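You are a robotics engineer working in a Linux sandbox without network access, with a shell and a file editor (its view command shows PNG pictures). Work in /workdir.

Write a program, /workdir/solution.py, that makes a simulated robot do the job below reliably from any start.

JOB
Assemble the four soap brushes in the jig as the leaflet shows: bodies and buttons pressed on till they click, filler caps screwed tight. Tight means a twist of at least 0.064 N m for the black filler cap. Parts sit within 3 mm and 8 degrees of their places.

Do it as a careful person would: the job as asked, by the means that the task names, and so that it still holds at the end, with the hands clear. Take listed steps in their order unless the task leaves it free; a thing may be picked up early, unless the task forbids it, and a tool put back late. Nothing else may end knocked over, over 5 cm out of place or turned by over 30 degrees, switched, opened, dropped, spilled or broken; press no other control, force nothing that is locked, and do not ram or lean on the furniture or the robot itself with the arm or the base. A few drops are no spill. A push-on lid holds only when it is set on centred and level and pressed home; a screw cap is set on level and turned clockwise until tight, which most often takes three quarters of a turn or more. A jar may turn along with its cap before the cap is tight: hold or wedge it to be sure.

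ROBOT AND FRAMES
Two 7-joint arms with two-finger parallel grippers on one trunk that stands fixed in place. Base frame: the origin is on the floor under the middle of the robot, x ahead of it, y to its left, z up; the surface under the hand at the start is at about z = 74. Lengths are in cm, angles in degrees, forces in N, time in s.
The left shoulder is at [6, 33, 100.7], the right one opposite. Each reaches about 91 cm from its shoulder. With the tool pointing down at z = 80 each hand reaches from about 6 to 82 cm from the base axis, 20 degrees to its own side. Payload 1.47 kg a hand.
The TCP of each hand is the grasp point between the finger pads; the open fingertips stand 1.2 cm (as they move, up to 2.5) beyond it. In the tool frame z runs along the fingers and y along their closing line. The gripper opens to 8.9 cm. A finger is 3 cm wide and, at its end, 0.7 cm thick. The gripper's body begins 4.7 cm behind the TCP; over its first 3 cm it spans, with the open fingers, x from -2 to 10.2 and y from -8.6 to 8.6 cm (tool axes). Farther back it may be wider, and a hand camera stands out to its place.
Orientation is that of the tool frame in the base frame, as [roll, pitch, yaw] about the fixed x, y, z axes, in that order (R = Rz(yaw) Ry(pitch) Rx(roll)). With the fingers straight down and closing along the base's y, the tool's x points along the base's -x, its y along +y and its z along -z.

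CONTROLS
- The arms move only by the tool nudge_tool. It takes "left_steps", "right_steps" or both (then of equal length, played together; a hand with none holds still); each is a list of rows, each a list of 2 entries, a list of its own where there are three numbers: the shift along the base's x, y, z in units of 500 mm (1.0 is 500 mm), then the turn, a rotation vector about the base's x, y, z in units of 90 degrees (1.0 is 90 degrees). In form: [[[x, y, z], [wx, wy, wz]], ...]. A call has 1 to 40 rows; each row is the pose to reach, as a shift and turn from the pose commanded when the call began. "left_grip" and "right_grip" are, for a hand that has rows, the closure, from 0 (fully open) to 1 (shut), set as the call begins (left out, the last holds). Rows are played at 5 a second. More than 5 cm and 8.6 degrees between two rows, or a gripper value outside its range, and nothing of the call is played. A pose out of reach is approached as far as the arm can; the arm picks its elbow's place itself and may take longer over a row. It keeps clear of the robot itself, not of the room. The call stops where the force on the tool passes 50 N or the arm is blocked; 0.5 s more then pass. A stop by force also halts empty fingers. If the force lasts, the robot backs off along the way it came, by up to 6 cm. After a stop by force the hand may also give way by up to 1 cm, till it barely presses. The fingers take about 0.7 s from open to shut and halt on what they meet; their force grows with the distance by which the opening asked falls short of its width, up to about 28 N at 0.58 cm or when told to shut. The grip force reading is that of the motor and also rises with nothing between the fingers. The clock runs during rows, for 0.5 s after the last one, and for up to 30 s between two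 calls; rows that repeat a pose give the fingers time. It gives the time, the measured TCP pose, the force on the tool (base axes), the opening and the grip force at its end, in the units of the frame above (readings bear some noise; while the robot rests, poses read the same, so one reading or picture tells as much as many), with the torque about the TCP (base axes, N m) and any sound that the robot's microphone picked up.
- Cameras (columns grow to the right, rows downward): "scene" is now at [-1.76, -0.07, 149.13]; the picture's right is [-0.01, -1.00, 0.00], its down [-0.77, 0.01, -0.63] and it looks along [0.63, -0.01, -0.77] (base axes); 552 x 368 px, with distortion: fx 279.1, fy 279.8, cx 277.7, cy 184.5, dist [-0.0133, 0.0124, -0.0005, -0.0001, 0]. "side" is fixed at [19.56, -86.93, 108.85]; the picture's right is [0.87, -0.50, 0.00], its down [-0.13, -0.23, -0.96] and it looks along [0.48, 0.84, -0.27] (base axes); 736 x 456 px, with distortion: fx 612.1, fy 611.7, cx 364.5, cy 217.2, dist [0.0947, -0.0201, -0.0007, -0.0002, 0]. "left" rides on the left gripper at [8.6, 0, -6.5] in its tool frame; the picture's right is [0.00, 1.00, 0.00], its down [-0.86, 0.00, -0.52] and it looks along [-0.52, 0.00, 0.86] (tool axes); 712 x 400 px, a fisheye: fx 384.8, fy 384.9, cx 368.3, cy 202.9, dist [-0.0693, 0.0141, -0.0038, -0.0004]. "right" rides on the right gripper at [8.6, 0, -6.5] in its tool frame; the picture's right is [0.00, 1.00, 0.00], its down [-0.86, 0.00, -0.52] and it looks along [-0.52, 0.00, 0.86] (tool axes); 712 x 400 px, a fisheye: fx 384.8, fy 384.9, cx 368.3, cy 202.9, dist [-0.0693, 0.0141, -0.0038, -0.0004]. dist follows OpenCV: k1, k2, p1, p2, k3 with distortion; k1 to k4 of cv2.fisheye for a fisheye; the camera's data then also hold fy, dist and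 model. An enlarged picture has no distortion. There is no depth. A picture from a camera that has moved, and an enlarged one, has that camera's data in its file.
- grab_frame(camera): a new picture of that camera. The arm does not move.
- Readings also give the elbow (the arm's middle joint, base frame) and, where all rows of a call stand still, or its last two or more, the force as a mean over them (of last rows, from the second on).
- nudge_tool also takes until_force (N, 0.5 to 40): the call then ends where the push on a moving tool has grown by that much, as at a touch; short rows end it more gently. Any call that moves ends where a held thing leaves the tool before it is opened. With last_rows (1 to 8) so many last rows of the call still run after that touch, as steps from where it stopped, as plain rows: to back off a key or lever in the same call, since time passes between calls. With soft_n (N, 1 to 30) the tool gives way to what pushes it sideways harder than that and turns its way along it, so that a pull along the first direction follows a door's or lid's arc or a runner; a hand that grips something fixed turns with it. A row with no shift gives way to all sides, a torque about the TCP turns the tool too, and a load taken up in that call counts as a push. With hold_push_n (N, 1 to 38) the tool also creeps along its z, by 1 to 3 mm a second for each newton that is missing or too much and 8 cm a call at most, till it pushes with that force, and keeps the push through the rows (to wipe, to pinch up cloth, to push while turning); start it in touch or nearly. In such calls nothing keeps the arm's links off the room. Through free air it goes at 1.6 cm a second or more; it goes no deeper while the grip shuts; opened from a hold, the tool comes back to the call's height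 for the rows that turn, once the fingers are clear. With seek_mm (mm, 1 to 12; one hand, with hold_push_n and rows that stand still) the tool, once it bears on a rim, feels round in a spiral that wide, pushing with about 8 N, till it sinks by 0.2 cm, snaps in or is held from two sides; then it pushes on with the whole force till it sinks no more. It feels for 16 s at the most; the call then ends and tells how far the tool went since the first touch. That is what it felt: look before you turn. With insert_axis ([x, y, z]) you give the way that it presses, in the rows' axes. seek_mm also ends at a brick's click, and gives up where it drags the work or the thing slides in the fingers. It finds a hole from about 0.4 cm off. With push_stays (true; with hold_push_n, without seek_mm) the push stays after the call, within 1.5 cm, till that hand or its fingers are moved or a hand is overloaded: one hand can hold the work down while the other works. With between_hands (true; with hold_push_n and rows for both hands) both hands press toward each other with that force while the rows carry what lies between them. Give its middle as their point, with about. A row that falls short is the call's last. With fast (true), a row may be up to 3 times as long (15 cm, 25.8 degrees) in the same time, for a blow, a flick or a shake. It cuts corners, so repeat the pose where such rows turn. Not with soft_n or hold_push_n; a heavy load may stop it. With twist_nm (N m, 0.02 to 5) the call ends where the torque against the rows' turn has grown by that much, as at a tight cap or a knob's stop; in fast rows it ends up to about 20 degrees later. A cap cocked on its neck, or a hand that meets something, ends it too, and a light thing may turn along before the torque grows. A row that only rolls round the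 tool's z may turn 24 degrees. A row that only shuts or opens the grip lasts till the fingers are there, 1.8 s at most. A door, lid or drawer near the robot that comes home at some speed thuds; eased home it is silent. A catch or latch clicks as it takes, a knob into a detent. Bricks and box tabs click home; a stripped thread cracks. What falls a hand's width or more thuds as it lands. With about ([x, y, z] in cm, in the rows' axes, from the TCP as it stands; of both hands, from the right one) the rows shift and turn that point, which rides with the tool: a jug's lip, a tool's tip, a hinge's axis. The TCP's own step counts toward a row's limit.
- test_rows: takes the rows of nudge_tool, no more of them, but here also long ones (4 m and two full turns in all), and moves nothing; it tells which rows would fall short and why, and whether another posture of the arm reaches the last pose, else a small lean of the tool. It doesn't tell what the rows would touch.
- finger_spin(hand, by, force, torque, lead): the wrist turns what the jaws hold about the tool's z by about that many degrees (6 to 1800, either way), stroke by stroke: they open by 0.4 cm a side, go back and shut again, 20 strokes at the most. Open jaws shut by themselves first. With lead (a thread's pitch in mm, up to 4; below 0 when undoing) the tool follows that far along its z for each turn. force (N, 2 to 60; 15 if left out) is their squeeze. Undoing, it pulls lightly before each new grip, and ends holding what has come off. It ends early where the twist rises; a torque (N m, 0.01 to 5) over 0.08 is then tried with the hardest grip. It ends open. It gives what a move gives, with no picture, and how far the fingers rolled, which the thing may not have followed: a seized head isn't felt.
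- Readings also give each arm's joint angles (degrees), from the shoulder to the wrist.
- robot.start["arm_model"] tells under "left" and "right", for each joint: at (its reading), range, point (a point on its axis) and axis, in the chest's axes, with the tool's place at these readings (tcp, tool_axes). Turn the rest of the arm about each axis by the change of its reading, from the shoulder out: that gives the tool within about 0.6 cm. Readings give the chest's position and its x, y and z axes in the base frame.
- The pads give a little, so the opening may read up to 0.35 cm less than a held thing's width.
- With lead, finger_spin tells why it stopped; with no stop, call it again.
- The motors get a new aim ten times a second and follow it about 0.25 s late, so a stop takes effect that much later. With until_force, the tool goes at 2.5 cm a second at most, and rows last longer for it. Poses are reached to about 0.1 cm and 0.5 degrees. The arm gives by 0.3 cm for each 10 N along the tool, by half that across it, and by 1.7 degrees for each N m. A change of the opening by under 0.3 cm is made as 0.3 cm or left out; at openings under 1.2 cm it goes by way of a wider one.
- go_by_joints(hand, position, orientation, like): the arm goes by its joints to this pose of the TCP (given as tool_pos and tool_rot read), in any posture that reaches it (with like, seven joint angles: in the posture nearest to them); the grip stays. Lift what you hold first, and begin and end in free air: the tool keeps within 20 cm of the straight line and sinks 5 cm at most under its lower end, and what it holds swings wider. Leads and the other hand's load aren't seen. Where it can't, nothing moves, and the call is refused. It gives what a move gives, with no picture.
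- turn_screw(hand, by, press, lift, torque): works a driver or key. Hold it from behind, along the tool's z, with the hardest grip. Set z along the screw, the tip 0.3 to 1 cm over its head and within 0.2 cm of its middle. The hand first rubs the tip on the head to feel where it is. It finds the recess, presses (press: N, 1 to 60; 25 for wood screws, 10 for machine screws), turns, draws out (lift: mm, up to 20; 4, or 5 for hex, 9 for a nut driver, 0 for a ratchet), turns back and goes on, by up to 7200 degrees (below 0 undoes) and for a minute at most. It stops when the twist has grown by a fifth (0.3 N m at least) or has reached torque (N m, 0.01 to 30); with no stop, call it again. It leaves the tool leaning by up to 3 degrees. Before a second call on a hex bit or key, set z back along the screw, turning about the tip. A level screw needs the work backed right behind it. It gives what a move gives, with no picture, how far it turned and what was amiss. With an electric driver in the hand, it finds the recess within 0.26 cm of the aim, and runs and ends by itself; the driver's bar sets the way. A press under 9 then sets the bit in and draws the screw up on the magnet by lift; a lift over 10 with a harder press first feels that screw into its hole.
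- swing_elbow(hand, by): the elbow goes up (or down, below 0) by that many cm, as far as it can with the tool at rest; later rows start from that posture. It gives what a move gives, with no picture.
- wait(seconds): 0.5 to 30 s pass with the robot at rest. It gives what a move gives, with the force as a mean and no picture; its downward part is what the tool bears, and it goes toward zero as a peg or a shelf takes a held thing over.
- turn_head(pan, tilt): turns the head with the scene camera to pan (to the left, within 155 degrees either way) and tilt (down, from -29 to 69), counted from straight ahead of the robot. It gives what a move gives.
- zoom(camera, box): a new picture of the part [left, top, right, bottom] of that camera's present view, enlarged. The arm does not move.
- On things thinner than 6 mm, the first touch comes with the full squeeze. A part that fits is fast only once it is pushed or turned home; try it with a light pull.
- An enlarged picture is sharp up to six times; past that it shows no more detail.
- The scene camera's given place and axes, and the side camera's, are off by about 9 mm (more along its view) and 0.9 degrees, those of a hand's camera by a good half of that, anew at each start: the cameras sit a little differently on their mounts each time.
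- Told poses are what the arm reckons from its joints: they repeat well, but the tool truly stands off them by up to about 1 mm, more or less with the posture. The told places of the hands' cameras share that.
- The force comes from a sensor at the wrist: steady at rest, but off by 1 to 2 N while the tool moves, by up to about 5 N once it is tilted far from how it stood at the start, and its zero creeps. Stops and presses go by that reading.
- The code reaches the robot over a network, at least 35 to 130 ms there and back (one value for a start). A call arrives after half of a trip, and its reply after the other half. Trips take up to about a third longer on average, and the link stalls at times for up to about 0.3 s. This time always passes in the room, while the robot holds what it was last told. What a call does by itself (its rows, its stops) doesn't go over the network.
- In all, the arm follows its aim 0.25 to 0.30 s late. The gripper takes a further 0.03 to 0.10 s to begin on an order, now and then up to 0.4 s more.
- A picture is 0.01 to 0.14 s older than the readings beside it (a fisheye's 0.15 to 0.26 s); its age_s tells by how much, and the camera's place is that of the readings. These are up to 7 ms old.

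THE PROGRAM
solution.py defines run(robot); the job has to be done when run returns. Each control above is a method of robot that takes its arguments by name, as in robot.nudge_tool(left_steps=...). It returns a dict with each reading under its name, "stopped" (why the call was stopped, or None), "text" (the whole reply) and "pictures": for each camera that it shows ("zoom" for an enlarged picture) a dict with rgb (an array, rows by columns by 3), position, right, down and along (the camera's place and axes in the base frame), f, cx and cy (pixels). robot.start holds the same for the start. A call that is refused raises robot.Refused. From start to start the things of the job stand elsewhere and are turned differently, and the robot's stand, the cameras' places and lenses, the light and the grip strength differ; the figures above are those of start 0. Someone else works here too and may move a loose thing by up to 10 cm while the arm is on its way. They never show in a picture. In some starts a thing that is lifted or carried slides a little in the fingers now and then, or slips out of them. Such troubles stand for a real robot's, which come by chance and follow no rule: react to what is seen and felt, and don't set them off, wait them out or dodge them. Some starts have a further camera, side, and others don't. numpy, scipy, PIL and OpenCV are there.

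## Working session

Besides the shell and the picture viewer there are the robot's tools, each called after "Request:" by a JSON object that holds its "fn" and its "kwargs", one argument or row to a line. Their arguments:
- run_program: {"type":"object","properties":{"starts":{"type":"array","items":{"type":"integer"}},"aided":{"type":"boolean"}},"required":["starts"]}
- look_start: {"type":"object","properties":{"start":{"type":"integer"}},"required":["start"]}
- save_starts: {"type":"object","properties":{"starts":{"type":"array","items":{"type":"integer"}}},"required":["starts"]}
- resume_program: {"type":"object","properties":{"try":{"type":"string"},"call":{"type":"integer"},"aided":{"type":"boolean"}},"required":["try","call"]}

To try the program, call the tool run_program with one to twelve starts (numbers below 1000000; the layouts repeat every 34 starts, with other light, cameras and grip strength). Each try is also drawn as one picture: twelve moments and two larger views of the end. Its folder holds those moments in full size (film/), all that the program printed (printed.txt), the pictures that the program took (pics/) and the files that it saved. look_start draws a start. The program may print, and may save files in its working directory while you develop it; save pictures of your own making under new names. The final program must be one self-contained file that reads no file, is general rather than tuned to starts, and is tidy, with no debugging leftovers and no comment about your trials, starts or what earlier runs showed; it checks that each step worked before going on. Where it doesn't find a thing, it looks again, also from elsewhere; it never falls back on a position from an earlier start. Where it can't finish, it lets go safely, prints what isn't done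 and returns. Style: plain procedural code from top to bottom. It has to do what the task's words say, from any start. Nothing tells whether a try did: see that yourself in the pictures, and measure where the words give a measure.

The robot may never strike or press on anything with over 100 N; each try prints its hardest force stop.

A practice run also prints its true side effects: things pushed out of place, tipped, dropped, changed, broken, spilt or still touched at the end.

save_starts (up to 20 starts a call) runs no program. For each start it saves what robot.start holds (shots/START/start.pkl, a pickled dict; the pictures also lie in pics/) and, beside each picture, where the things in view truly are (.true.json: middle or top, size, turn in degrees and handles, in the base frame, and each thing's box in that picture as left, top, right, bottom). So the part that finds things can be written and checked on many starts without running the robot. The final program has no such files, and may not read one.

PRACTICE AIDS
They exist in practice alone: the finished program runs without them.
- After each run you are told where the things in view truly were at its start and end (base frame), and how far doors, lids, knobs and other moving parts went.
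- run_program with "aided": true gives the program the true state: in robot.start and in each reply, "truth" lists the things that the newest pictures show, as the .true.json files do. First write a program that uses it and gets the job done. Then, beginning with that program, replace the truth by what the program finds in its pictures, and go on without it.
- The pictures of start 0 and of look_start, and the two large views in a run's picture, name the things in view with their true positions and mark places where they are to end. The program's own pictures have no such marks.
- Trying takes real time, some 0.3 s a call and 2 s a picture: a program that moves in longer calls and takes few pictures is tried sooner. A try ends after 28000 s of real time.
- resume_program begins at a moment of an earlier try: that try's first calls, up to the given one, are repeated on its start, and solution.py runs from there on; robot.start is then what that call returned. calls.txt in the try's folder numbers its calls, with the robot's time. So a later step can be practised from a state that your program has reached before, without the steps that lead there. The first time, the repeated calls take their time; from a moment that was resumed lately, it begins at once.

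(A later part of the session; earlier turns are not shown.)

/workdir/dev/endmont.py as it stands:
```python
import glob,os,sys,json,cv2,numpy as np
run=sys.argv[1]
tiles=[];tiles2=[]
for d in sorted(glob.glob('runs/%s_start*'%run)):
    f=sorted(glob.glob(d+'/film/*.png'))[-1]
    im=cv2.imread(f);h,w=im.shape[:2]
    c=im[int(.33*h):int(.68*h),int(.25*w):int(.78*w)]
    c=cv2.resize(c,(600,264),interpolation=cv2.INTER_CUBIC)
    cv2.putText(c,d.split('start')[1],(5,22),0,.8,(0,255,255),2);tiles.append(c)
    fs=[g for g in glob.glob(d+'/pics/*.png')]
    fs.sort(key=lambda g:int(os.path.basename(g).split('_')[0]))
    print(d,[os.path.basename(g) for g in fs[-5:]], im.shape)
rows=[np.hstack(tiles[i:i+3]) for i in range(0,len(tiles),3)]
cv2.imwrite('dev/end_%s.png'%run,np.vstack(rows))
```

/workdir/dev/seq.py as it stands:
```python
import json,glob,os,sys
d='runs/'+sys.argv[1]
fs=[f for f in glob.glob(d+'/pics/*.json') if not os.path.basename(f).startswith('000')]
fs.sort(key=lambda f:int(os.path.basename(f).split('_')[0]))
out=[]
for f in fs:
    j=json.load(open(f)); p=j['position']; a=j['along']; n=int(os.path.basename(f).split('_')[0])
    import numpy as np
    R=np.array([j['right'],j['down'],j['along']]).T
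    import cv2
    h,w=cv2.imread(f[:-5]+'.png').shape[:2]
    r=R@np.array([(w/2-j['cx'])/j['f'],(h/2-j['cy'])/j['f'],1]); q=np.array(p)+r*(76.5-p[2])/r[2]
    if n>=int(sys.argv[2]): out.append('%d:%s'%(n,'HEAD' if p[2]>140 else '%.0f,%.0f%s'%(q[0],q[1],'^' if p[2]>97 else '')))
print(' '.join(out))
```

Request:
{"fn": "run_program", "kwargs": {
  "starts": [503,511,513,514,518,520,523,526,528,532,539,542],
  "aided": false
}}

```text
start 503: the program ran to its end; ended at 1616 s after 1130 calls; force stops 0; side effects: none; picture: runs/035_start503/film.png
truly, at the start (base frame, cm): green bristle pad middle [80.5, -26.6, 76.2], turned 138.0 degrees; pump plunger middle [72.5, -15.0, 76.1], turned -90.0 degrees; blue bristle pad middle [87.3, 1.5, 75.3], turned 102.0 degrees; pump plunger middle [49.7, -9.1, 75.2], turned 117.0 degrees; pink bristle pad middle [77.7, -34.7, 76.2], turned 70.0 degrees; pump plunger middle [51.6, -29.0, 75.2], turned -144.0 degrees; yellow bristle pad middle [78.5, -20.8, 76.2], turned -90.0 degrees; pump plunger middle [65.3, -32.9, 76.1], turned 43.0 degrees; green brush body middle [71.3, 35.7, 76.3], turned -90.0 degrees; orange button middle [63.4, -20.7, 75.5], turned -9.0 degrees; black filler cap middle [68.3, -22.3, 75.6], turned 116.0 degrees; blue brush body middle [63.1, 22.8, 76.3], turned -93.0 degrees; orange button middle [55.5, -13.9, 74.6], turned 155.0 degrees; black filler cap middle [49.1, -16.3, 74.7], turned 123.0 degrees; pink brush body middle [69.2, 44.4, 76.3], turned -92.0 degrees; orange button middle [67.8, -26.6, 75.5], turned -90.0 degrees
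truly, at the end (base frame, cm): green bristle pad middle [66.2, 14.5, 77.4], turned 89.0 degrees; pump plunger middle [66.2, 7.9, 79.9], turned -80.0 degrees; blue bristle pad middle [66.1, 7.9, 77.4], turned 89.0 degrees; pump plunger middle [66.3, 14.5, 79.9], turned 138.0 degrees; pink bristle pad middle [66.2, 1.3, 77.4], turned 89.0 degrees; pump plunger middle [66.1, -5.3, 79.9], turned -114.0 degrees; yellow bristle pad middle [66.1, -5.3, 77.4], turned -91.0 degrees; pump plunger middle [66.3, 1.3, 79.9], turned 65.0 degrees; green brush body middle [71.6, 14.4, 79.6], turned -91.0 degrees; orange button middle [66.1, 7.9, 80.9], turned 10.0 degrees; black filler cap middle [77.3, 7.7, 81.0], turned -174.0 degrees; blue brush body middle [71.4, 7.8, 79.6], turned -91.0 degrees; orange button middle [66.2, 14.5, 80.9], turned 178.0 degrees; black filler cap middle [77.4, 14.3, 81.0], turned -163.0 degrees; pink brush body middle [71.6, 1.2, 79.6], turned -91.0 degrees; orange button middle [66.2, 1.3, 80.9], turned -83.0 degrees

start 511: the program ran to its end; ended at 1579 s after 1077 calls; force stops 0; side effects: none; picture: runs/035_start511/film.png
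truly, at the start (base frame, cm): green bristle pad middle [73.5, -36.6, 76.2], turned -90.0 degrees; pump plunger middle [69.6, -27.2, 76.1], turned 127.0 degrees; blue bristle pad middle [79.6, -24.5, 75.8], turned -1.0 degrees; pump plunger middle [57.5, -21.8, 76.1], turned -153.0 degrees; pink bristle pad middle [77.2, -46.8, 76.2], turned -65.0 degrees; pump plunger middle [64.0, -21.7, 76.1], turned -130.0 degrees; yellow bristle pad middle [79.2, -30.9, 76.0], turned 128.0 degrees; pump plunger middle [69.2, -49.0, 75.2], turned 93.0 degrees; green brush body middle [66.3, 25.7, 76.3], turned -90.0 degrees; orange button middle [57.1, -31.3, 75.5], turned 83.0 degrees; black filler cap middle [43.3, -28.8, 74.7], turned -74.0 degrees; blue brush body middle [66.3, 13.7, 76.3], turned -90.0 degrees; orange button middle [62.8, -30.8, 75.5], turned -90.0 degrees; black filler cap middle [51.3, -22.5, 74.7], turned 105.0 degrees; pink brush body middle [66.3, 31.7, 76.3], turned -90.0 degrees; orange button middle [51.5, -31.2, 74.6], turned 108.0 degrees
truly, at the end (base frame, cm): green bristle pad middle [61.0, 4.6, 77.4], turned -91.0 degrees; pump plunger middle [61.2, -2.0, 79.9], turned 156.0 degrees; blue bristle pad middle [61.2, -2.0, 77.4], turned 89.0 degrees; pump plunger middle [61.3, -8.7, 79.9], turned -127.0 degrees; pink bristle pad middle [61.2, -8.6, 77.4], turned -91.0 degrees; pump plunger middle [61.3, -15.3, 79.9], turned -122.0 degrees; yellow bristle pad middle [61.3, -15.2, 77.4], turned 89.0 degrees; pump plunger middle [61.1, 4.6, 79.9], turned 142.0 degrees; green brush body middle [66.4, 4.6, 79.6], turned -90.0 degrees; orange button middle [61.0, 4.6, 80.9], turned 114.0 degrees; black filler cap middle [72.4, -8.8, 81.0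], turned -16.0 degrees; blue brush body middle [66.5, -2.1, 79.6], turned -91.0 degrees; orange button middle [61.2, -2.0, 80.9], turned -57.0 degrees; black filler cap middle [72.2, 4.5, 81.0], turned -151.0 degrees; pink brush body middle [66.6, -8.7, 79.6], turned -91.0 degrees; orange button middle [61.2, -8.6, 80.9], turned 129.0 degrees

start 513: the program ran to its end; ended at 1854 s after 1272 calls; force stops 0; side effects: none; picture: runs/035_start513/film.png
truly, at the start (base frame, cm): green bristle pad middle [76.8, -28.8, 75.8], turned -102.0 degrees; pump plunger middle [58.0, 0.0, 75.2], turned 21.0 degrees; blue bristle pad middle [87.9, -4.9, 75.3], turned -46.0 degrees; pump plunger middle [73.6, -13.2, 76.1], turned 119.0 degrees; pink bristle pad middle [77.5, -15.6, 76.2], turned 3.0 degrees; pump plunger middle [50.7, 1.0, 75.2], turned -15.0 degrees; yellow bristle pad middle [84.9, -21.5, 75.8], turned -94.0 degrees; pump plunger middle [67.4, -25.3, 76.1], turned -90.0 degrees; green brush body middle [71.3, 45.7, 76.3], turned -90.0 degrees; orange button middle [67.8, -5.0, 75.5], turned -90.0 degrees; black filler cap middle [58.9, -3.8, 75.2], turned -1.0 degrees; blue brush body middle [71.3, 33.7, 76.3], turned -90.0 degrees; orange button middle [68.9, -12.0, 75.5], turned 26.0 degrees; black filler cap middle [54.2, -7.4, 74.7], turned 35.0 degrees; pink brush body middle [71.3, 51.7, 76.3], turned -90.0 degrees; orange button middle [58.3, -12.8, 74.6], turned 90.0 degrees
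truly, at the end (base frame, cm): green bristle pad middle [66.1, 24.5, 77.4], turned -92.0 degrees; pump plunger middle [66.3, 17.9, 79.9], turned 60.0 degrees; blue bristle pad middle [66.2, 17.9, 77.4], turned -91.0 degrees; pump plunger middle [66.2, 11.3, 79.9], turned 130.0 degrees; pink bristle pad middle [66.2, 11.4, 77.4], turned 89.0 degrees; pump plunger middle [66.2, 24.5, 79.9], turned 10.0 degrees; yellow bristle pad middle [66.0, 4.7, 77.4], turned -92.0 degrees; pump plunger middle [66.1, 4.8, 79.9], turned -62.0 degrees; green brush body middle [71.4, 24.4, 79.6], turned -91.0 degrees; orange button middle [66.1, 24.5, 80.9], turned -77.0 degrees; black filler cap middle [77.4, 11.1, 81.0], turned 27.0 degrees; blue brush body middle [71.6, 17.8, 79.6], turned -91.0 degrees; orange button middle [66.2, 11.4, 80.9], turned 35.0 degrees; black filler cap middle [77.3, 24.3, 81.0], turned 116.0 degrees; pink brush body middle [71.5, 11.2, 79.6], turned -91.0 degrees; orange button middle [66.2, 17.9, 80.9], turned 98.0 degrees

start 514: the program ran to its end; ended at 1589 s after 1051 calls; force stops 0; side effects: none; picture: runs/035_start514/film.png
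truly, at the start (base frame, cm): green bristle pad middle [68.5, -16.6, 76.2], turned -90.0 degrees; pump plunger middle [62.5, -5.0, 76.1], turned -90.0 degrees; blue bristle pad middle [77.3, 8.9, 75.3], turned 149.0 degrees; pump plunger middle [59.5, -4.2, 76.1], turned 133.0 degrees; pink bristle pad middle [67.8, -24.4, 76.2], turned 152.0 degrees; pump plunger middle [47.6, -0.8, 75.2], turned -71.0 degrees; yellow bristle pad middle [68.5, -10.8, 76.2], turned -90.0 degrees; pump plunger middle [63.9, -30.9, 75.2], turned 180.0 degrees; green brush body middle [61.3, 45.7, 76.3], turned -90.0 degrees; orange button middle [58.2, -11.5, 75.5], turned 139.0 degrees; black filler cap middle [53.0, -5.0, 75.6], turned -90.0 degrees; blue brush body middle [61.3, 33.7, 76.3], turned -90.0 degrees; orange button middle [48.9, -16.4, 75.1], turned 54.0 degrees; black filler cap middle [42.9, -11.9, 74.7], turned 179.0 degrees; pink brush body middle [61.3, 51.7, 76.3], turned -90.0 degrees; orange button middle [49.0, -7.8, 75.2], turned -76.0 degrees
truly, at the end (base frame, cm): green bristle pad middle [56.2, 24.5, 77.4], turned -91.0 degrees; pump plunger middle [56.3, 17.9, 79.9], turned -83.0 degrees; blue bristle pad middle [56.2, 17.9, 77.4], turned 88.0 degrees; pump plunger middle [56.2, 11.3, 79.9], turned 141.0 degrees; pink bristle pad middle [56.2, 11.3, 77.4], turned 89.0 degrees; pump plunger middle [56.3, 24.5, 79.9], turned -55.0 degrees; yellow bristle pad middle [56.2, 4.8, 77.4], turned -91.0 degrees; pump plunger middle [56.2, 4.8, 79.9], turned -155.0 degrees; green brush body middle [61.6, 24.4, 79.6], turned -91.0 degrees; orange button middle [56.2, 24.5, 80.9], turned 145.0 degrees; black filler cap middle [67.4, 24.3, 81.0], turned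 -24.0 degrees; blue brush body middle [61.6, 17.8, 79.6], turned -91.0 degrees; orange button middle [56.2, 4.8, 80.9], turned 125.0 degrees; black filler cap middle [67.3, 11.2, 81.0], turned -102.0 degrees; pink brush body middle [61.5, 11.3, 79.6], turned -91.0 degrees; orange button middle [56.1, 11.3, 80.9], turned -107.0 degrees

start 518: the program ran to its end; ended at 1813 s after 1090 calls; force stops 0; side effects: none; picture: runs/035_start518/film.png
truly, at the start (base frame, cm): green bristle pad middle [63.5, -26.6, 76.2], turned -90.0 degrees; pump plunger middle [58.2, -11.4, 76.1], turned 143.0 degrees; blue bristle pad middle [72.3, -7.3, 75.3], turned -179.0 degrees; pump plunger middle [41.2, -29.3, 75.2], turned -114.0 degrees; pink bristle pad middle [69.7, -33.5, 75.9], turned 129.0 degrees; pump plunger middle [55.9, -18.2, 76.1], turned -14.0 degrees; yellow bristle pad middle [63.5, -20.8, 76.2], turned -90.0 degrees; pump plunger middle [41.3, -36.3, 75.2], turned 146.0 degrees; green brush body middle [54.9, 34.9, 76.3], turned -87.0 degrees; orange button middle [44.8, -17.0, 75.5], turned -152.0 degrees; black filler cap middle [28.1, -13.6, 74.7], turned -12.0 degrees; blue brush body middle [56.3, 23.7, 76.3], turned -90.0 degrees; orange button middle [37.5, -15.7, 74.6], turned 42.0 degrees; black filler cap middle [41.1, -12.6, 74.7], turned -126.0 degrees; pink brush body middle [56.3, 41.7, 76.3], turned -90.0 degrees; orange button middle [36.8, -22.2, 74.6], turned -170.0 degrees
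truly, at the end (base frame, cm): green bristle pad middle [51.3, 14.6, 77.4], turned -91.0 degrees; pump plunger middle [51.3, 14.5, 79.9], turned -167.0 degrees; blue bristle pad middle [51.0, 8.0, 77.4], turned 89.0 degrees; pump plunger middle [51.2, -5.3, 79.9], turned -89.0 degrees; pink bristle pad middle [51.2, 1.4, 77.4], turned -90.0 degrees; pump plunger middle [51.0, 8.0, 79.9], turned 11.0 degrees; yellow bristle pad middle [51.2, -5.3, 77.4], turned -93.0 degrees; pump plunger middle [51.2, 1.4, 79.9], turned -175.0 degrees; green brush body middle [56.6, 14.5, 79.6], turned -91.0 degrees; orange button middle [51.2, 14.6, 80.9], turned -137.0 degrees; black filler cap middle [62.4, 1.2, 81.0], turned 17.0 degrees; blue brush body middle [56.4, 7.9, 79.6], turned -91.0 degrees; orange button middle [51.0, 8.0, 80.9], turned 65.0 degrees; black filler cap middle [62.4, -5.4, 81.0], turned -2.0 degrees; pink brush body middle [56.5, 1.3, 79.6], turned -91.0 degrees; orange button middle [51.2, 1.4, 80.9], turned -153.0 degrees

start 520: the program ran to its end; ended at 1610 s after 1065 calls; force stops 0; side effects: none; picture: runs/035_start520/film.png
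truly, at the start (base frame, cm): green bristle pad middle [75.2, -24.7, 75.7], turned -12.0 degrees; pump plunger middle [63.1, -24.7, 76.1], turned 98.0 degrees; blue bristle pad middle [77.8, 2.2, 75.3], turned 98.0 degrees; pump plunger middle [59.4, -14.1, 76.1], turned 55.0 degrees; pink bristle pad middle [71.2, -31.7, 76.2], turned 44.0 degrees; pump plunger middle [42.0, -6.0, 75.2], turned 17.0 degrees; yellow bristle pad middle [68.3, -20.4, 76.2], turned -6.0 degrees; pump plunger middle [58.3, -33.7, 75.2], turned 56.0 degrees; green brush body middle [61.4, 40.7, 76.3], turned -90.0 degrees; orange button middle [37.8, -20.7, 74.6], turned 154.0 degrees; black filler cap middle [43.7, -14.9, 74.7], turned -27.0 degrees; blue brush body middle [61.4, 28.7, 76.3], turned -90.0 degrees; orange button middle [47.8, -7.6, 74.6], turned -85.0 degrees; black filler cap middle [55.9, -11.3, 75.6], turned -162.0 degrees; pink brush body middle [61.4, 46.7, 76.3], turned -90.0 degrees; orange button middle [55.2, -19.6, 75.5], turned -6.0 degrees
truly, at the end (base frame, cm): green bristle pad middle [56.1, 19.6, 77.4], turned 89.0 degrees; pump plunger middle [56.1, -0.2, 79.9], turned 110.0 degrees; blue bristle pad middle [56.0, 12.9, 77.4], turned 88.0 degrees; pump plunger middle [56.2, 19.6, 79.9], turned 81.0 degrees; pink bristle pad middle [56.1, 6.4, 77.4], turned 89.0 degrees; pump plunger middle [56.2, 6.4, 79.9], turned 27.0 degrees; yellow bristle pad middle [56.0, -0.2, 77.4], turned -91.0 degrees; pump plunger middle [56.1, 12.9, 79.9], turned 100.0 degrees; green brush body middle [61.4, 19.5, 79.6], turned -91.0 degrees; orange button middle [56.0, -0.2, 80.9], turned 166.0 degrees; black filler cap middle [67.3, 6.1, 81.0], turned 37.0 degrees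; blue brush body middle [61.4, 12.8, 79.6], turned -91.0 degrees; orange button middle [56.1, 19.6, 80.9], turned -112.0 degrees; black filler cap middle [67.3, 19.4, 81.0], turned -86.0 degrees; pink brush body middle [61.5, 6.3, 79.6], turned -91.0 degrees; orange button middle [56.0, 12.9, 80.9], turned 19.0 degrees

start 523: the program ran to its end; ended at 1625 s after 1105 calls; force stops 0; side effects: none; picture: runs/035_start523/film.png
truly, at the start (base frame, cm): green bristle pad middle [74.9, -25.0, 75.8], turned 9.0 degrees; pump plunger middle [62.1, -6.9, 76.1], turned 10.0 degrees; blue bristle pad middle [76.0, 10.4, 75.3], turned -88.0 degrees; pump plunger middle [54.6, -25.0, 76.1], turned 8.0 degrees; pink bristle pad middle [67.7, -30.7, 76.2], turned 143.0 degrees; pump plunger middle [61.2, -24.0, 76.1], turned 168.0 degrees; yellow bristle pad middle [68.5, -15.8, 76.2], turned -90.0 degrees; pump plunger middle [44.7, -29.8, 75.2], turned 46.0 degrees; green brush body middle [61.3, 40.7, 76.3], turned -90.0 degrees; orange button middle [44.1, -9.7, 74.6], turned -57.0 degrees; black filler cap middle [37.8, -13.4, 74.7], turned -124.0 degrees; blue brush body middle [61.3, 28.7, 76.3], turned -90.0 degrees; orange button middle [57.6, -9.7, 75.5], turned 78.0 degrees; black filler cap middle [53.9, -15.3, 75.6], turned -137.0 degrees; pink brush body middle [60.6, 50.4, 76.3], turned -92.0 degrees; orange button middle [57.8, -21.6, 75.5], turned -90.0 degrees
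truly, at the end (base frame, cm): green bristle pad middle [56.2, 19.6, 77.4], turned 89.0 degrees; pump plunger middle [56.3, 19.6, 79.9], turned -5.0 degrees; blue bristle pad middle [56.1, 13.0, 77.4], turned -91.0 degrees; pump plunger middle [56.1, 13.0, 79.9], turned 48.0 degrees; pink bristle pad middle [56.0, 6.4, 77.4], turned 89.0 degrees; pump plunger middle [56.0, 6.5, 79.9], turned -149.0 degrees; yellow bristle pad middle [56.2, -0.2, 77.4], turned -91.0 degrees; pump plunger middle [56.2, -0.2, 79.9], turned 57.0 degrees; green brush body middle [61.5, 19.5, 79.6], turned -91.0 degrees; orange button middle [56.1, 13.0, 80.9], turned -43.0 degrees; black filler cap middle [67.2, 6.1, 81.0], turned -54.0 degrees; blue brush body middle [61.4, 12.9, 79.6], turned -91.0 degrees; orange button middle [56.2, 19.6, 80.9], turned 104.0 degrees; black filler cap middle [67.4, 19.3, 81.0], turned -75.0 degrees; pink brush body middle [61.4, 6.3, 79.6], turned -91.0 degrees; orange button middle [56.0, 6.4, 80.9], turned -54.0 degrees

start 526: the program ran to its end; ended at 1609 s after 1086 calls; force stops 0; side effects: none; picture: runs/035_start526/film.png
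truly, at the start (base frame, cm): green bristle pad middle [71.2, -47.1, 76.2], turned -122.0 degrees; pump plunger middle [67.6, -27.3, 76.1], turned -87.0 degrees; blue bristle pad middle [82.6, -7.0, 75.3], turned 40.0 degrees; pump plunger middle [67.1, -38.1, 76.1], turned -168.0 degrees; pink bristle pad middle [79.3, -46.7, 75.9], turned 85.0 degrees; pump plunger middle [47.3, -38.4, 75.2], turned 60.0 degrees; yellow bristle pad middle [73.5, -30.8, 76.2], turned -90.0 degrees; pump plunger middle [57.3, -47.2, 76.1], turned -112.0 degrees; green brush body middle [66.3, 25.7, 76.3], turned -90.0 degrees; orange button middle [57.3, -27.1, 75.5], turned -10.0 degrees; black filler cap middle [43.5, -26.6, 74.7], turned -177.0 degrees; blue brush body middle [66.3, 13.7, 76.3], turned -90.0 degrees; orange button middle [58.3, -23.0, 75.5], turned -149.0 degrees; black filler cap middle [53.3, -23.4, 74.7], turned -180.0 degrees; pink brush body middle [60.6, 32.8, 76.3], turned -73.0 degrees; orange button middle [56.4, -36.8, 75.5], turned 89.0 degrees
truly, at the end (base frame, cm): green bristle pad middle [61.3, 4.5, 77.4], turned -91.0 degrees; pump plunger middle [61.3, 4.6, 79.9], turned -63.0 degrees; blue bristle pad middle [61.3, -2.1, 77.4], turned 89.0 degrees; pump plunger middle [61.3, -2.1, 79.9], turned -138.0 degrees; pink bristle pad middle [61.3, -8.7, 77.4], turned 89.0 degrees; pump plunger middle [61.4, -15.4, 79.9], turned 85.0 degrees; yellow bristle pad middle [61.3, -15.4, 77.4], turned -90.0 degrees; pump plunger middle [61.3, -8.7, 79.9], turned -73.0 degrees; green brush body middle [66.6, 4.4, 79.6], turned -91.0 degrees; orange button middle [61.3, -8.7, 80.9], turned -29.0 degrees; black filler cap middle [72.5, -8.9, 81.0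], turned -135.0 degrees; blue brush body middle [66.6, -2.2, 79.6], turned -91.0 degrees; orange button middle [61.3, -15.4, 80.9], turned 171.0 degrees; black filler cap middle [72.5, -15.5, 81.0], turned -125.0 degrees; pink brush body middle [66.6, -8.8, 79.6], turned -91.0 degrees; orange button middle [61.3, -2.1, 80.9], turned 120.0 degrees

start 528: the program ran to its end; ended at 1716 s after 1134 calls; force stops 0; side effects: none; picture: runs/035_start528/film.png
truly, at the start (base frame, cm): green bristle pad middle [72.1, -17.5, 76.2], turned 12.0 degrees; pump plunger middle [64.1, -14.3, 76.1], turned 89.0 degrees; blue bristle pad middle [68.5, -5.0, 76.2], turned -90.0 degrees; pump plunger middle [48.6, -19.8, 74.6], turned -91.0 degrees; pink bristle pad middle [70.7, -26.0, 76.2], turned -112.0 degrees; pump plunger middle [61.1, -18.1, 76.1], turned -102.0 degrees; yellow bristle pad middle [68.5, -10.8, 76.2], turned -90.0 degrees; pump plunger middle [52.2, -32.2, 75.2], turned 109.0 degrees; green brush body middle [61.3, 45.7, 76.3], turned -90.0 degrees; orange button middle [49.1, -4.3, 75.2], turned -2.0 degrees; black filler cap middle [41.7, -3.8, 74.7], turned 10.0 degrees; blue brush body middle [61.3, 33.7, 76.3], turned -90.0 degrees; orange button middle [58.7, -6.9, 75.5], turned -14.0 degrees; black filler cap middle [53.0, -10.8, 75.6], turned -90.0 degrees; pink brush body middle [62.0, 52.2, 76.3], turned -102.0 degrees; orange button middle [49.0, -11.5, 75.2], turned 107.0 degrees
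truly, at the end (base frame, cm): green bristle pad middle [56.3, 24.6, 77.4], turned 89.0 degrees; pump plunger middle [56.3, 24.6, 79.9], turned 106.0 degrees; blue bristle pad middle [56.2, 18.0, 77.4], turned -91.0 degrees; pump plunger middle [56.1, 4.8, 79.9], turned -2.0 degrees; pink bristle pad middle [56.0, 11.4, 77.4], turned -91.0 degrees; pump plunger middle [56.2, 17.9, 79.9], turned -73.0 degrees; yellow bristle pad middle [56.1, 4.8, 77.4], turned -92.0 degrees; pump plunger middle [56.0, 11.4, 79.9], turned 158.0 degrees; green brush body middle [61.6, 24.5, 79.6], turned -91.0 degrees; orange button middle [56.2, 18.0, 80.9], turned -18.0 degrees; black filler cap middle [67.4, 17.8, 81.0], turned 89.0 degrees; blue brush body middle [61.5, 17.9, 79.6], turned -91.0 degrees; orange button middle [56.3, 24.6, 80.9], turned 13.0 degrees; black filler cap middle [67.5, 24.4, 81.0], turned -14.0 degrees; pink brush body middle [61.3, 11.3, 79.6], turned -91.0 degrees; orange button middle [56.1, 4.8, 80.9], turned 81.0 degrees

start 532: the program ran to its end; ended at 1606 s after 1043 calls; force stops 0; side effects: none; picture: runs/035_start532/film.png
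truly, at the start (base frame, cm): green bristle pad middle [69.7, -30.6, 76.2], turned -7.0 degrees; pump plunger middle [54.8, -40.3, 76.1], turned 161.0 degrees; blue bristle pad middle [76.7, -8.5, 75.3], turned -111.0 degrees; pump plunger middle [63.3, -22.4, 76.1], turned 125.0 degrees; pink bristle pad middle [73.0, -40.3, 76.2], turned -96.0 degrees; pump plunger middle [40.4, -21.4, 75.2], turned -143.0 degrees; yellow bristle pad middle [66.6, -48.5, 75.9], turned -7.0 degrees; pump plunger middle [49.9, -52.1, 75.2], turned 41.0 degrees; green brush body middle [61.3, 25.7, 76.3], turned -90.0 degrees; orange button middle [40.3, -34.1, 74.6], turned 27.0 degrees; black filler cap middle [33.9, -22.5, 74.7], turned 86.0 degrees; blue brush body middle [61.3, 13.7, 76.3], turned -90.0 degrees; orange button middle [58.2, -27.8, 75.5], turned 134.0 degrees; black filler cap middle [55.3, -22.6, 75.6], turned 134.0 degrees; pink brush body middle [61.3, 31.7, 76.3], turned -90.0 degrees; orange button middle [57.8, -36.6, 75.5], turned -90.0 degrees
truly, at the end (base frame, cm): green bristle pad middle [56.2, 4.5, 77.4], turned -91.0 degrees; pump plunger middle [56.3, 4.6, 79.9], turned -156.0 degrees; blue bristle pad middle [56.2, -2.1, 77.4], turned -91.0 degrees; pump plunger middle [56.3, -8.7, 79.9], turned 150.0 degrees; pink bristle pad middle [56.3, -8.7, 77.4], turned -91.0 degrees; pump plunger middle [56.2, -15.3, 79.9], turned -146.0 degrees; yellow bristle pad middle [56.1, -15.3, 77.4], turned 88.0 degrees; pump plunger middle [56.3, -2.1, 79.9], turned 87.0 degrees; green brush body middle [61.6, 4.4, 79.6], turned -91.0 degrees; orange button middle [56.1, -15.3, 80.9], turned 39.0 degrees; black filler cap middle [67.5, -8.9, 81.0],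 turned 124.0 degrees; blue brush body middle [61.6, -2.2, 79.6], turned -91.0 degrees; orange button middle [56.2, 4.5, 80.9], turned 155.0 degrees; black filler cap middle [67.4, 4.3, 81.0], turned 152.0 degrees; pink brush body middle [61.6, -8.8, 79.6], turned -91.0 degrees; orange button middle [56.2, -2.1, 80.9], turned -54.0 degrees

start 539: the program ran to its end; ended at 1827 s after 1214 calls; force stops 0; side effects: none; picture: runs/035_start539/film.png
truly, at the start (base frame, cm): green bristle pad middle [77.6, -41.5, 76.2], turned 9.0 degrees; pump plunger middle [71.0, -39.8, 76.1], turned -7.0 degrees; blue bristle pad middle [85.8, -12.3, 75.7], turned -98.0 degrees; pump plunger middle [54.8, -39.6, 75.2], turned 82.0 degrees; pink bristle pad middle [79.1, -49.1, 75.9], turned -40.0 degrees; pump plunger middle [70.5, -35.7, 76.1], turned -50.0 degrees; yellow bristle pad middle [82.1, -30.5, 76.2], turned -38.0 degrees; pump plunger middle [67.7, -45.5, 76.1], turned -153.0 degrees; green brush body middle [71.3, 25.7, 76.3], turned -90.0 degrees; orange button middle [58.0, -22.3, 74.6], turned -6.0 degrees; black filler cap middle [55.7, -30.7, 74.7], turned -10.0 degrees; blue brush body middle [71.3, 13.7, 76.3], turned -90.0 degrees; orange button middle [61.5, -32.4, 75.5], turned 120.0 degrees; black filler cap middle [50.7, -30.4, 74.7], turned 52.0 degrees; pink brush body middle [67.0, 33.5, 76.3], turned -69.0 degrees; orange button middle [66.1, -23.1, 75.5], turned 69.0 degrees
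truly, at the end (base frame, cm): green bristle pad middle [66.3, 4.6, 77.4], turned 89.0 degrees; pump plunger middle [66.1, -2.0, 79.9], turned 34.0 degrees; blue bristle pad middle [66.0, -2.0, 77.4], turned -91.0 degrees; pump plunger middle [66.1, -8.6, 79.9], turned 111.0 degrees; pink bristle pad middle [66.1, -8.6, 77.4], turned 89.0 degrees; pump plunger middle [66.3, 4.5, 79.9], turned -26.0 degrees; yellow bristle pad middle [66.2, -15.2, 77.4], turned -91.0 degrees; pump plunger middle [66.2, -15.1, 79.9], turned 130.0 degrees; green brush body middle [71.6, 4.5, 79.6], turned -91.0 degrees; orange button middle [66.1, -15.2, 80.9], turned 12.0 degrees; black filler cap middle [77.3, -8.9, 81.0], turned 84.0 degrees; blue brush body middle [71.3, -2.1, 79.6], turned -91.0 degrees; orange button middle [66.0, -2.0, 80.9], turned 156.0 degrees; black filler cap middle [77.3, -15.5, 81.0], turned 112.0 degrees; pink brush body middle [71.4, -8.7, 79.6], turned -91.0 degrees; orange button middle [66.1, -8.6, 80.9], turned 29.0 degrees

start 542: the program ran to its end; ended at 1548 s after 1030 calls; force stops 0; side effects: none; picture: runs/035_start542/film.png
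truly, at the start (base frame, cm): green bristle pad middle [63.5, -31.6, 76.2], turned -90.0 degrees; pump plunger middle [56.0, -16.7, 76.1], turned 125.0 degrees; blue bristle pad middle [63.5, -20.0, 76.2], turned -90.0 degrees; pump plunger middle [47.5, -34.2, 76.1], turned 104.0 degrees; pink bristle pad middle [65.8, -39.5, 76.2], turned -163.0 degrees; pump plunger middle [43.7, -13.7, 75.2], turned 91.0 degrees; yellow bristle pad middle [65.4, -26.1, 76.2], turned 149.0 degrees; pump plunger middle [60.9, -37.3, 76.1], turned -113.0 degrees; green brush body middle [56.4, 30.7, 76.3], turned -90.0 degrees; orange button middle [52.8, -20.0, 75.5], turned -90.0 degrees; black filler cap middle [40.8, -17.4, 74.7], turned 61.0 degrees; blue brush body middle [56.4, 18.7, 76.3], turned -90.0 degrees; orange button middle [35.7, -18.6, 74.6], turned 52.0 degrees; black filler cap middle [53.1, -26.9, 75.6], turned 6.0 degrees; pink brush body middle [56.4, 36.7, 76.3], turned -90.0 degrees; orange button middle [47.7, -30.7, 75.5], turned -105.0 degrees
truly, at the end (base frame, cm): green bristle pad middle [51.0, 9.5, 77.4], turned -91.0 degrees; pump plunger middle [51.3, -3.7, 79.9], turned 88.0 degrees; blue bristle pad middle [51.2, 3.0, 77.4], turned -91.0 degrees; pump plunger middle [51.3, -10.2, 79.9], turned 174.0 degrees; pink bristle pad middle [51.3, -3.7, 77.4], turned -91.0 degrees; pump plunger middle [51.3, 3.0, 79.9], turned 125.0 degrees; yellow bristle pad middle [51.3, -10.3, 77.4], turned 89.0 degrees; pump plunger middle [51.0, 9.6, 79.9], turned -67.0 degrees; green brush body middle [56.4, 9.5, 79.6], turned -91.0 degrees; orange button middle [51.0, 9.5, 80.9], turned -55.0 degrees; black filler cap middle [62.5, -3.9, 81.0], turned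 135.0 degrees; blue brush body middle [56.6, 2.9, 79.6], turned -91.0 degrees; orange button middle [51.3, -10.3, 80.9], turned 53.0 degrees; black filler cap middle [62.2, 9.4, 81.0], turned 73.0 degrees; pink brush body middle [56.6, -3.8, 79.6], turned -91.0 degrees; orange button middle [51.2, 3.0, 80.9], turned -59.0 degrees
```

```bash
cd /workdir && for d in runs/035_start*; do echo "$d printed: $(wc -c < $d/printed.txt) bytes; thuds: $(grep -ci thud $d/calls.txt); cracks: $(grep -ci crack $d/calls.txt); clicks: $(grep -ci click $d/calls.txt)"; done; head -5 runs/035_start503/calls.txt; ls runs/035_start503; python dev/endmont.py 035; for d in runs/035_start*; do b=$(basename $d); echo "== $b: HEADs $(python dev/seq.py $b 150 | grep -o HEAD | wc -l)"; done
```

```text
runs/035_start503 printed: 0 bytes; thuds: 0; cracks: 0; clicks: 0
runs/035_start511 printed: 0 bytes; thuds: 0; cracks: 0; clicks: 0
runs/035_start513 printed: 0 bytes; thuds: 0; cracks: 0; clicks: 0
runs/035_start514 printed: 0 bytes; thuds: 0; cracks: 0; clicks: 0
runs/035_start518 printed: 0 bytes; thuds: 0; cracks: 0; clicks: 0
runs/035_start520 printed: 0 bytes; thuds: 0; cracks: 0; clicks: 0
runs/035_start523 printed: 0 bytes; thuds: 0; cracks: 0; clicks: 0
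runs/035_start526 printed: 0 bytes; thuds: 0; cracks: 0; clicks: 0
runs/035_start528 printed: 0 bytes; thuds: 0; cracks: 0; clicks: 0
runs/035_start532 printed: 0 bytes; thuds: 0; cracks: 0; clicks: 0
runs/035_start539 printed: 0 bytes; thuds: 0; cracks: 0; clicks: 0
runs/035_start542 printed: 0 bytes; thuds: 0; cracks: 0; clicks: 0
1 5.0 s nudge_tool
2 6.2 s nudge_tool
3 7.5 s go_by_joints
4 12.4 s nudge_tool
5 13.6 s nudge_tool
calls.txt
film
film.png
pics
printed.txt
solution.py
runs/035_start503 ['1014_zoom.png', '1103_zoom.png', '1105_zoom.png', '1111_zoom.png', '1189_zoom.png'] (400, 640, 3)
runs/035_start511 ['960_zoom.png', '1043_zoom.png', '1045_zoom.png', '1052_zoom.png', '1135_zoom.png'] (400, 640, 3)
runs/035_start513 ['1072_zoom.png', '1154_zoom.png', '1159_zoom.png', '1165_zoom.png', '1332_zoom.png'] (400, 640, 3)
runs/035_start514 ['933_zoom.png', '1018_zoom.png', '1020_zoom.png', '1026_zoom.png', '1109_zoom.png'] (400, 640, 3)
runs/035_start518 ['1057_zoom.png', '1059_zoom.png', '1061_zoom.png', '1068_zoom.png', '1148_zoom.png'] (400, 640, 3)
runs/035_start520 ['947_zoom.png', '1028_zoom.png', '1033_zoom.png', '1039_zoom.png', '1123_zoom.png'] (400, 640, 3)
runs/035_start523 ['992_zoom.png', '1073_zoom.png', '1078_zoom.png', '1084_zoom.png', '1163_zoom.png'] (400, 640, 3)
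runs/035_start526 ['971_zoom.png', '1055_zoom.png', '1057_zoom.png', '1063_zoom.png', '1143_zoom.png'] (400, 640, 3)
runs/035_start528 ['1024_zoom.png', '1103_zoom.png', '1108_zoom.png', '1114_zoom.png', '1194_zoom.png'] (400, 640, 3)
runs/035_start532 ['1001_zoom.png', '1003_zoom.png', '1009_zoom.png', '1017_zoom.png', '1101_zoom.png'] (400, 640, 3)
runs/035_start539 ['1107_zoom.png', '1184_zoom.png', '1187_zoom.png', '1193_zoom.png', '1275_zoom.png'] (400, 640, 3)
runs/035_start542 ['913_zoom.png', '994_zoom.png', '996_zoom.png', '1002_zoom.png', '1087_zoom.png'] (400, 640, 3)
== 035_start503: HEADs 8
== 035_start511: HEADs 8
== 035_start513: HEADs 8
== 035_start514: HEADs 8
== 035_start518: HEADs 10
== 035_start520: HEADs 8
== 035_start523: HEADs 10
== 035_start526: HEADs 12
== 035_start528: HEADs 10
== 035_start532: HEADs 8
== 035_start539: HEADs 8
== 035_start542: HEADs 8
```

```bash
cd /workdir && cat dev/seq.py; for s in 503 513 518 528 539 523; do echo "== $s"; python dev/seq.py 035_start$s 150; done
```

```text
import json,glob,os,sys
d='runs/'+sys.argv[1]
fs=[f for f in glob.glob(d+'/pics/*.json') if not os.path.basename(f).startswith('000')]
fs.sort(key=lambda f:int(os.path.basename(f).split('_')[0]))
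out=[]
for f in fs:
    j=json.load(open(f)); p=j['position']; a=j['along']; n=int(os.path.basename(f).split('_')[0])
    import numpy as np
    R=np.array([j['right'],j['down'],j['along']]).T
    import cv2
    h,w=cv2.imread(f[:-5]+'.png').shape[:2]
    r=R@np.array([(w/2-j['cx'])/j['f'],(h/2-j['cy'])/j['f'],1]); q=np.array(p)+r*(76.5-p[2])/r[2]
    if n>=int(sys.argv[2]): out.append('%d:%s'%(n,'HEAD' if p[2]>140 else '%.0f,%.0f%s'%(q[0],q[1],'^' if p[2]>97 else '')))
print(' '.join(out))
== 503
151:69,-41 153:68,-39 155:88,2 177:53,4 180:53,5 182:53,4 184:53,5 186:53,5 193:58,8 208:65,8 213:80,-20 220:61,-4 237:67,-5 239:81,-25 245:61,15 263:67,15 265:79,-35 272:60,2 285:67,2 288:HEAD 289:HEAD 293:62,23 299:64,11 321:68,8 340:70,30 346:65,-2 371:69,-5 397:70,36 403:64,18 424:69,15 426:68,44 432:64,5 454:69,1 476:HEAD 477:HEAD 480:50,-10 486:63,16 504:63,15 526:74,-14 533:65,8 551:65,8 577:67,-32 583:64,1 602:64,1 620:53,-29 626:64,-6 643:64,-6 663:HEAD 664:HEAD 667:57,-15 674:59,16 692:63,15 697:65,-20 703:62,7 722:65,8 724:69,-25 730:62,-0 747:64,1 749:63,-42 756:62,-7 774:64,-5 777:HEAD 778:HEAD 781:50,-17 787:73,13 871:75,13 873:68,-22 879:75,7 1003:77,7^ 1008:69,-41 1014:75,-0 1103:77,2 1105:64,-26 1111:75,-6 1189:76,-5
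== 513
154:61,38 156:59,38 159:61,35 161:60,44 163:59,44 166:61,41 171:55,-7 173:55,-8 176:54,-6 181:60,48 184:59,49 186:61,46 188:61,30 190:59,30 193:61,28 195:60,54 197:58,54 199:58,52 202:60,40 204:59,41 206:61,38 208:60,46 210:59,47 213:61,44 215:54,14 217:53,15 219:54,12 225:88,-5 231:62,18 247:66,18 249:77,-16 256:66,5 271:66,11 273:85,-22 280:61,4 295:66,4 297:76,-29 304:62,24 319:66,24 323:HEAD 324:HEAD 327:74,-13 329:74,-13 334:70,35 341:65,23 360:69,19 377:70,41 383:65,10 405:69,6 424:70,47 431:65,29 449:69,26 451:70,53 457:65,16 477:69,12 497:HEAD 498:HEAD 502:52,1 508:64,27 526:64,26 545:59,-1 551:64,20 569:64,20 593:74,-13 599:65,10 620:64,10 645:67,-25 651:65,3 671:64,3 693:HEAD 694:HEAD 698:69,-5 704:62,27 726:65,26 744:60,-12 750:61,19 768:64,19 773:69,-12 779:61,8 802:64,10 824:57,-27 831:61,2 855:64,3 878:HEAD 879:HEAD 883:56,-8 889:73,23 971:75,24 974:64,-6 980:73,18 1064:75,18 1066:59,-3 1072:74,11 1154:76,12 1159:70,-31 1165:76,2 1332:77,4^
== 518
150:43,-37 152:42,-38 155:73,-8 167:HEAD 168:HEAD 171:51,3 173:52,4 176:51,2 179:55,5 181:55,6 184:56,5 201:38,8 203:37,8 206:38,8 208:37,8 214:37,10 220:51,4 235:51,8 237:64,-21 243:43,-6 260:51,-6 262:64,-27 269:43,14 283:51,14 285:70,-34 292:51,-6 307:51,1 310:HEAD 311:HEAD 315:55,23 321:48,11 341:53,7 343:59,29 349:52,-2 364:57,-6 379:53,34 385:49,17 404:53,14 406:55,41 412:49,4 431:53,1 434:HEAD 435:HEAD 438:58,-11 445:48,17 460:47,17 482:56,-18 488:50,5 505:49,5 523:42,-37 529:49,-1 546:49,-1 564:42,-30 570:49,-8 585:49,-7 603:HEAD 604:HEAD 607:46,-17 613:47,10 632:50,12 634:39,-15 640:47,3 658:49,5 675:38,-22 681:46,-2 698:49,-1 700:39,-34 706:45,-9 723:48,-7 726:HEAD 727:HEAD 730:48,-22 736:57,12 820:59,13 825:47,-35 832:60,4 913:62,5 915:30,-13 922:60,-4 1003:61,-2 1005:41,-13 1024:39,-7 1026:39,-9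 1028:40,-7 1030:39,-8 1036:39,-7 1053:39,-7 1055:39,-9 1057:39,-7 1059:39,-9 1061:40,-6 1068:60,-10 1148:62,-9
== 528
152:48,-32 154:53,-32 156:53,-33 159:68,-5 165:48,18 181:55,18 183:68,-11 187:HEAD 188:HEAD 191:66,-2 193:65,-1 196:65,-2 202:46,5 218:55,5 220:71,-18 227:56,18 241:56,23 244:70,-26 250:46,11 267:55,11 270:HEAD 271:HEAD 274:60,34 281:54,21 304:59,18 318:64,40 326:62,7 346:61,5 363:60,46 370:54,28 389:59,24 403:61,52 409:54,15 428:59,11 444:HEAD 445:HEAD 449:64,-14 455:54,25 472:54,25 490:61,-18 496:54,19 514:54,18 535:53,-32 541:54,8 560:53,8 583:48,-20 600:43,-9 602:43,-10 604:44,-9 606:43,-9 608:44,-9 614:53,2 631:52,3 650:HEAD 651:HEAD 654:59,-8 660:50,26 680:53,25 695:50,-4 701:48,20 720:52,19 740:63,-24 747:51,6 769:54,9 785:49,-11 791:47,10 812:50,8 830:HEAD 831:HEAD 834:54,-11 841:63,23 923:65,23 926:43,-5 932:63,16 1015:65,17 1017:40,-9 1024:63,9 1103:65,10 1108:48,-31 1114:64,-1 1194:66,1
== 539
152:57,-30 154:55,-28 156:86,-12 163:62,-2 178:66,-2 180:82,-30 187:61,-15 201:66,-15 203:78,-41 209:65,-2 226:66,4 228:80,-49 235:65,-15 250:66,-9 253:HEAD 254:HEAD 257:69,-45 260:68,-44 262:68,-45 267:61,17 269:60,18 272:60,16 277:69,-38 279:68,-40 285:70,14 291:64,1 314:69,-2 333:70,20 339:67,-12 364:70,-15 387:70,26 394:64,8 416:69,5 418:66,33 425:65,-5 446:69,-9 450:HEAD 451:HEAD 454:71,-35 460:65,3 479:64,4 504:72,-40 510:64,-4 527:63,-3 547:56,-40 553:64,-9 569:64,-9 589:68,-36 607:54,4 610:52,4 612:54,4 614:52,4 616:54,3 622:64,-16 638:64,-16 658:HEAD 659:HEAD 662:64,-46 668:61,3 690:64,4 707:63,-32 713:61,-4 735:64,-3 752:67,-22 758:61,-10 781:64,-9 799:60,-22 805:61,-16 826:64,-15 829:HEAD 830:HEAD 833:65,-37 839:75,2 992:77,4 994:68,-51 1000:75,-5 1099:77,-3 1101:57,-31 1107:74,-11 1184:76,-10 1187:52,-30 1193:74,-18 1275:76,-16
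== 523
151:68,-30 153:45,-35 156:44,-34 158:51,-37 160:49,-36 166:76,10 173:49,12 187:55,13 193:69,-16 199:48,0 215:55,-0 217:75,-25 224:55,13 241:56,19 243:68,-30 250:48,7 265:55,6 268:HEAD 269:HEAD 273:60,28 279:54,16 299:59,13 316:60,34 322:54,2 343:58,-1 360:60,40 367:54,22 385:58,19 403:63,50 409:58,9 428:62,6 446:HEAD 447:HEAD 451:62,-7 457:53,20 473:53,20 493:55,-25 499:55,10 516:53,11 535:62,-24 542:54,4 559:53,4 579:46,-30 590:HEAD 591:HEAD 594:51,-9 596:50,-9 598:51,-10 600:49,-18 603:47,-18 605:48,-18 611:54,-2 627:53,-2 646:HEAD 647:HEAD 650:58,-10 656:49,21 679:53,20 697:45,-9 703:51,9 723:54,11 725:59,-21 731:51,2 753:54,4 755:45,-36 762:50,-3 782:53,-1 801:HEAD 802:HEAD 806:54,-16 812:63,17 892:65,18 894:52,-21 900:63,11 984:65,12 986:38,-15 992:62,5 1073:64,5 1078:50,-37 1084:64,-5 1163:66,-3
```

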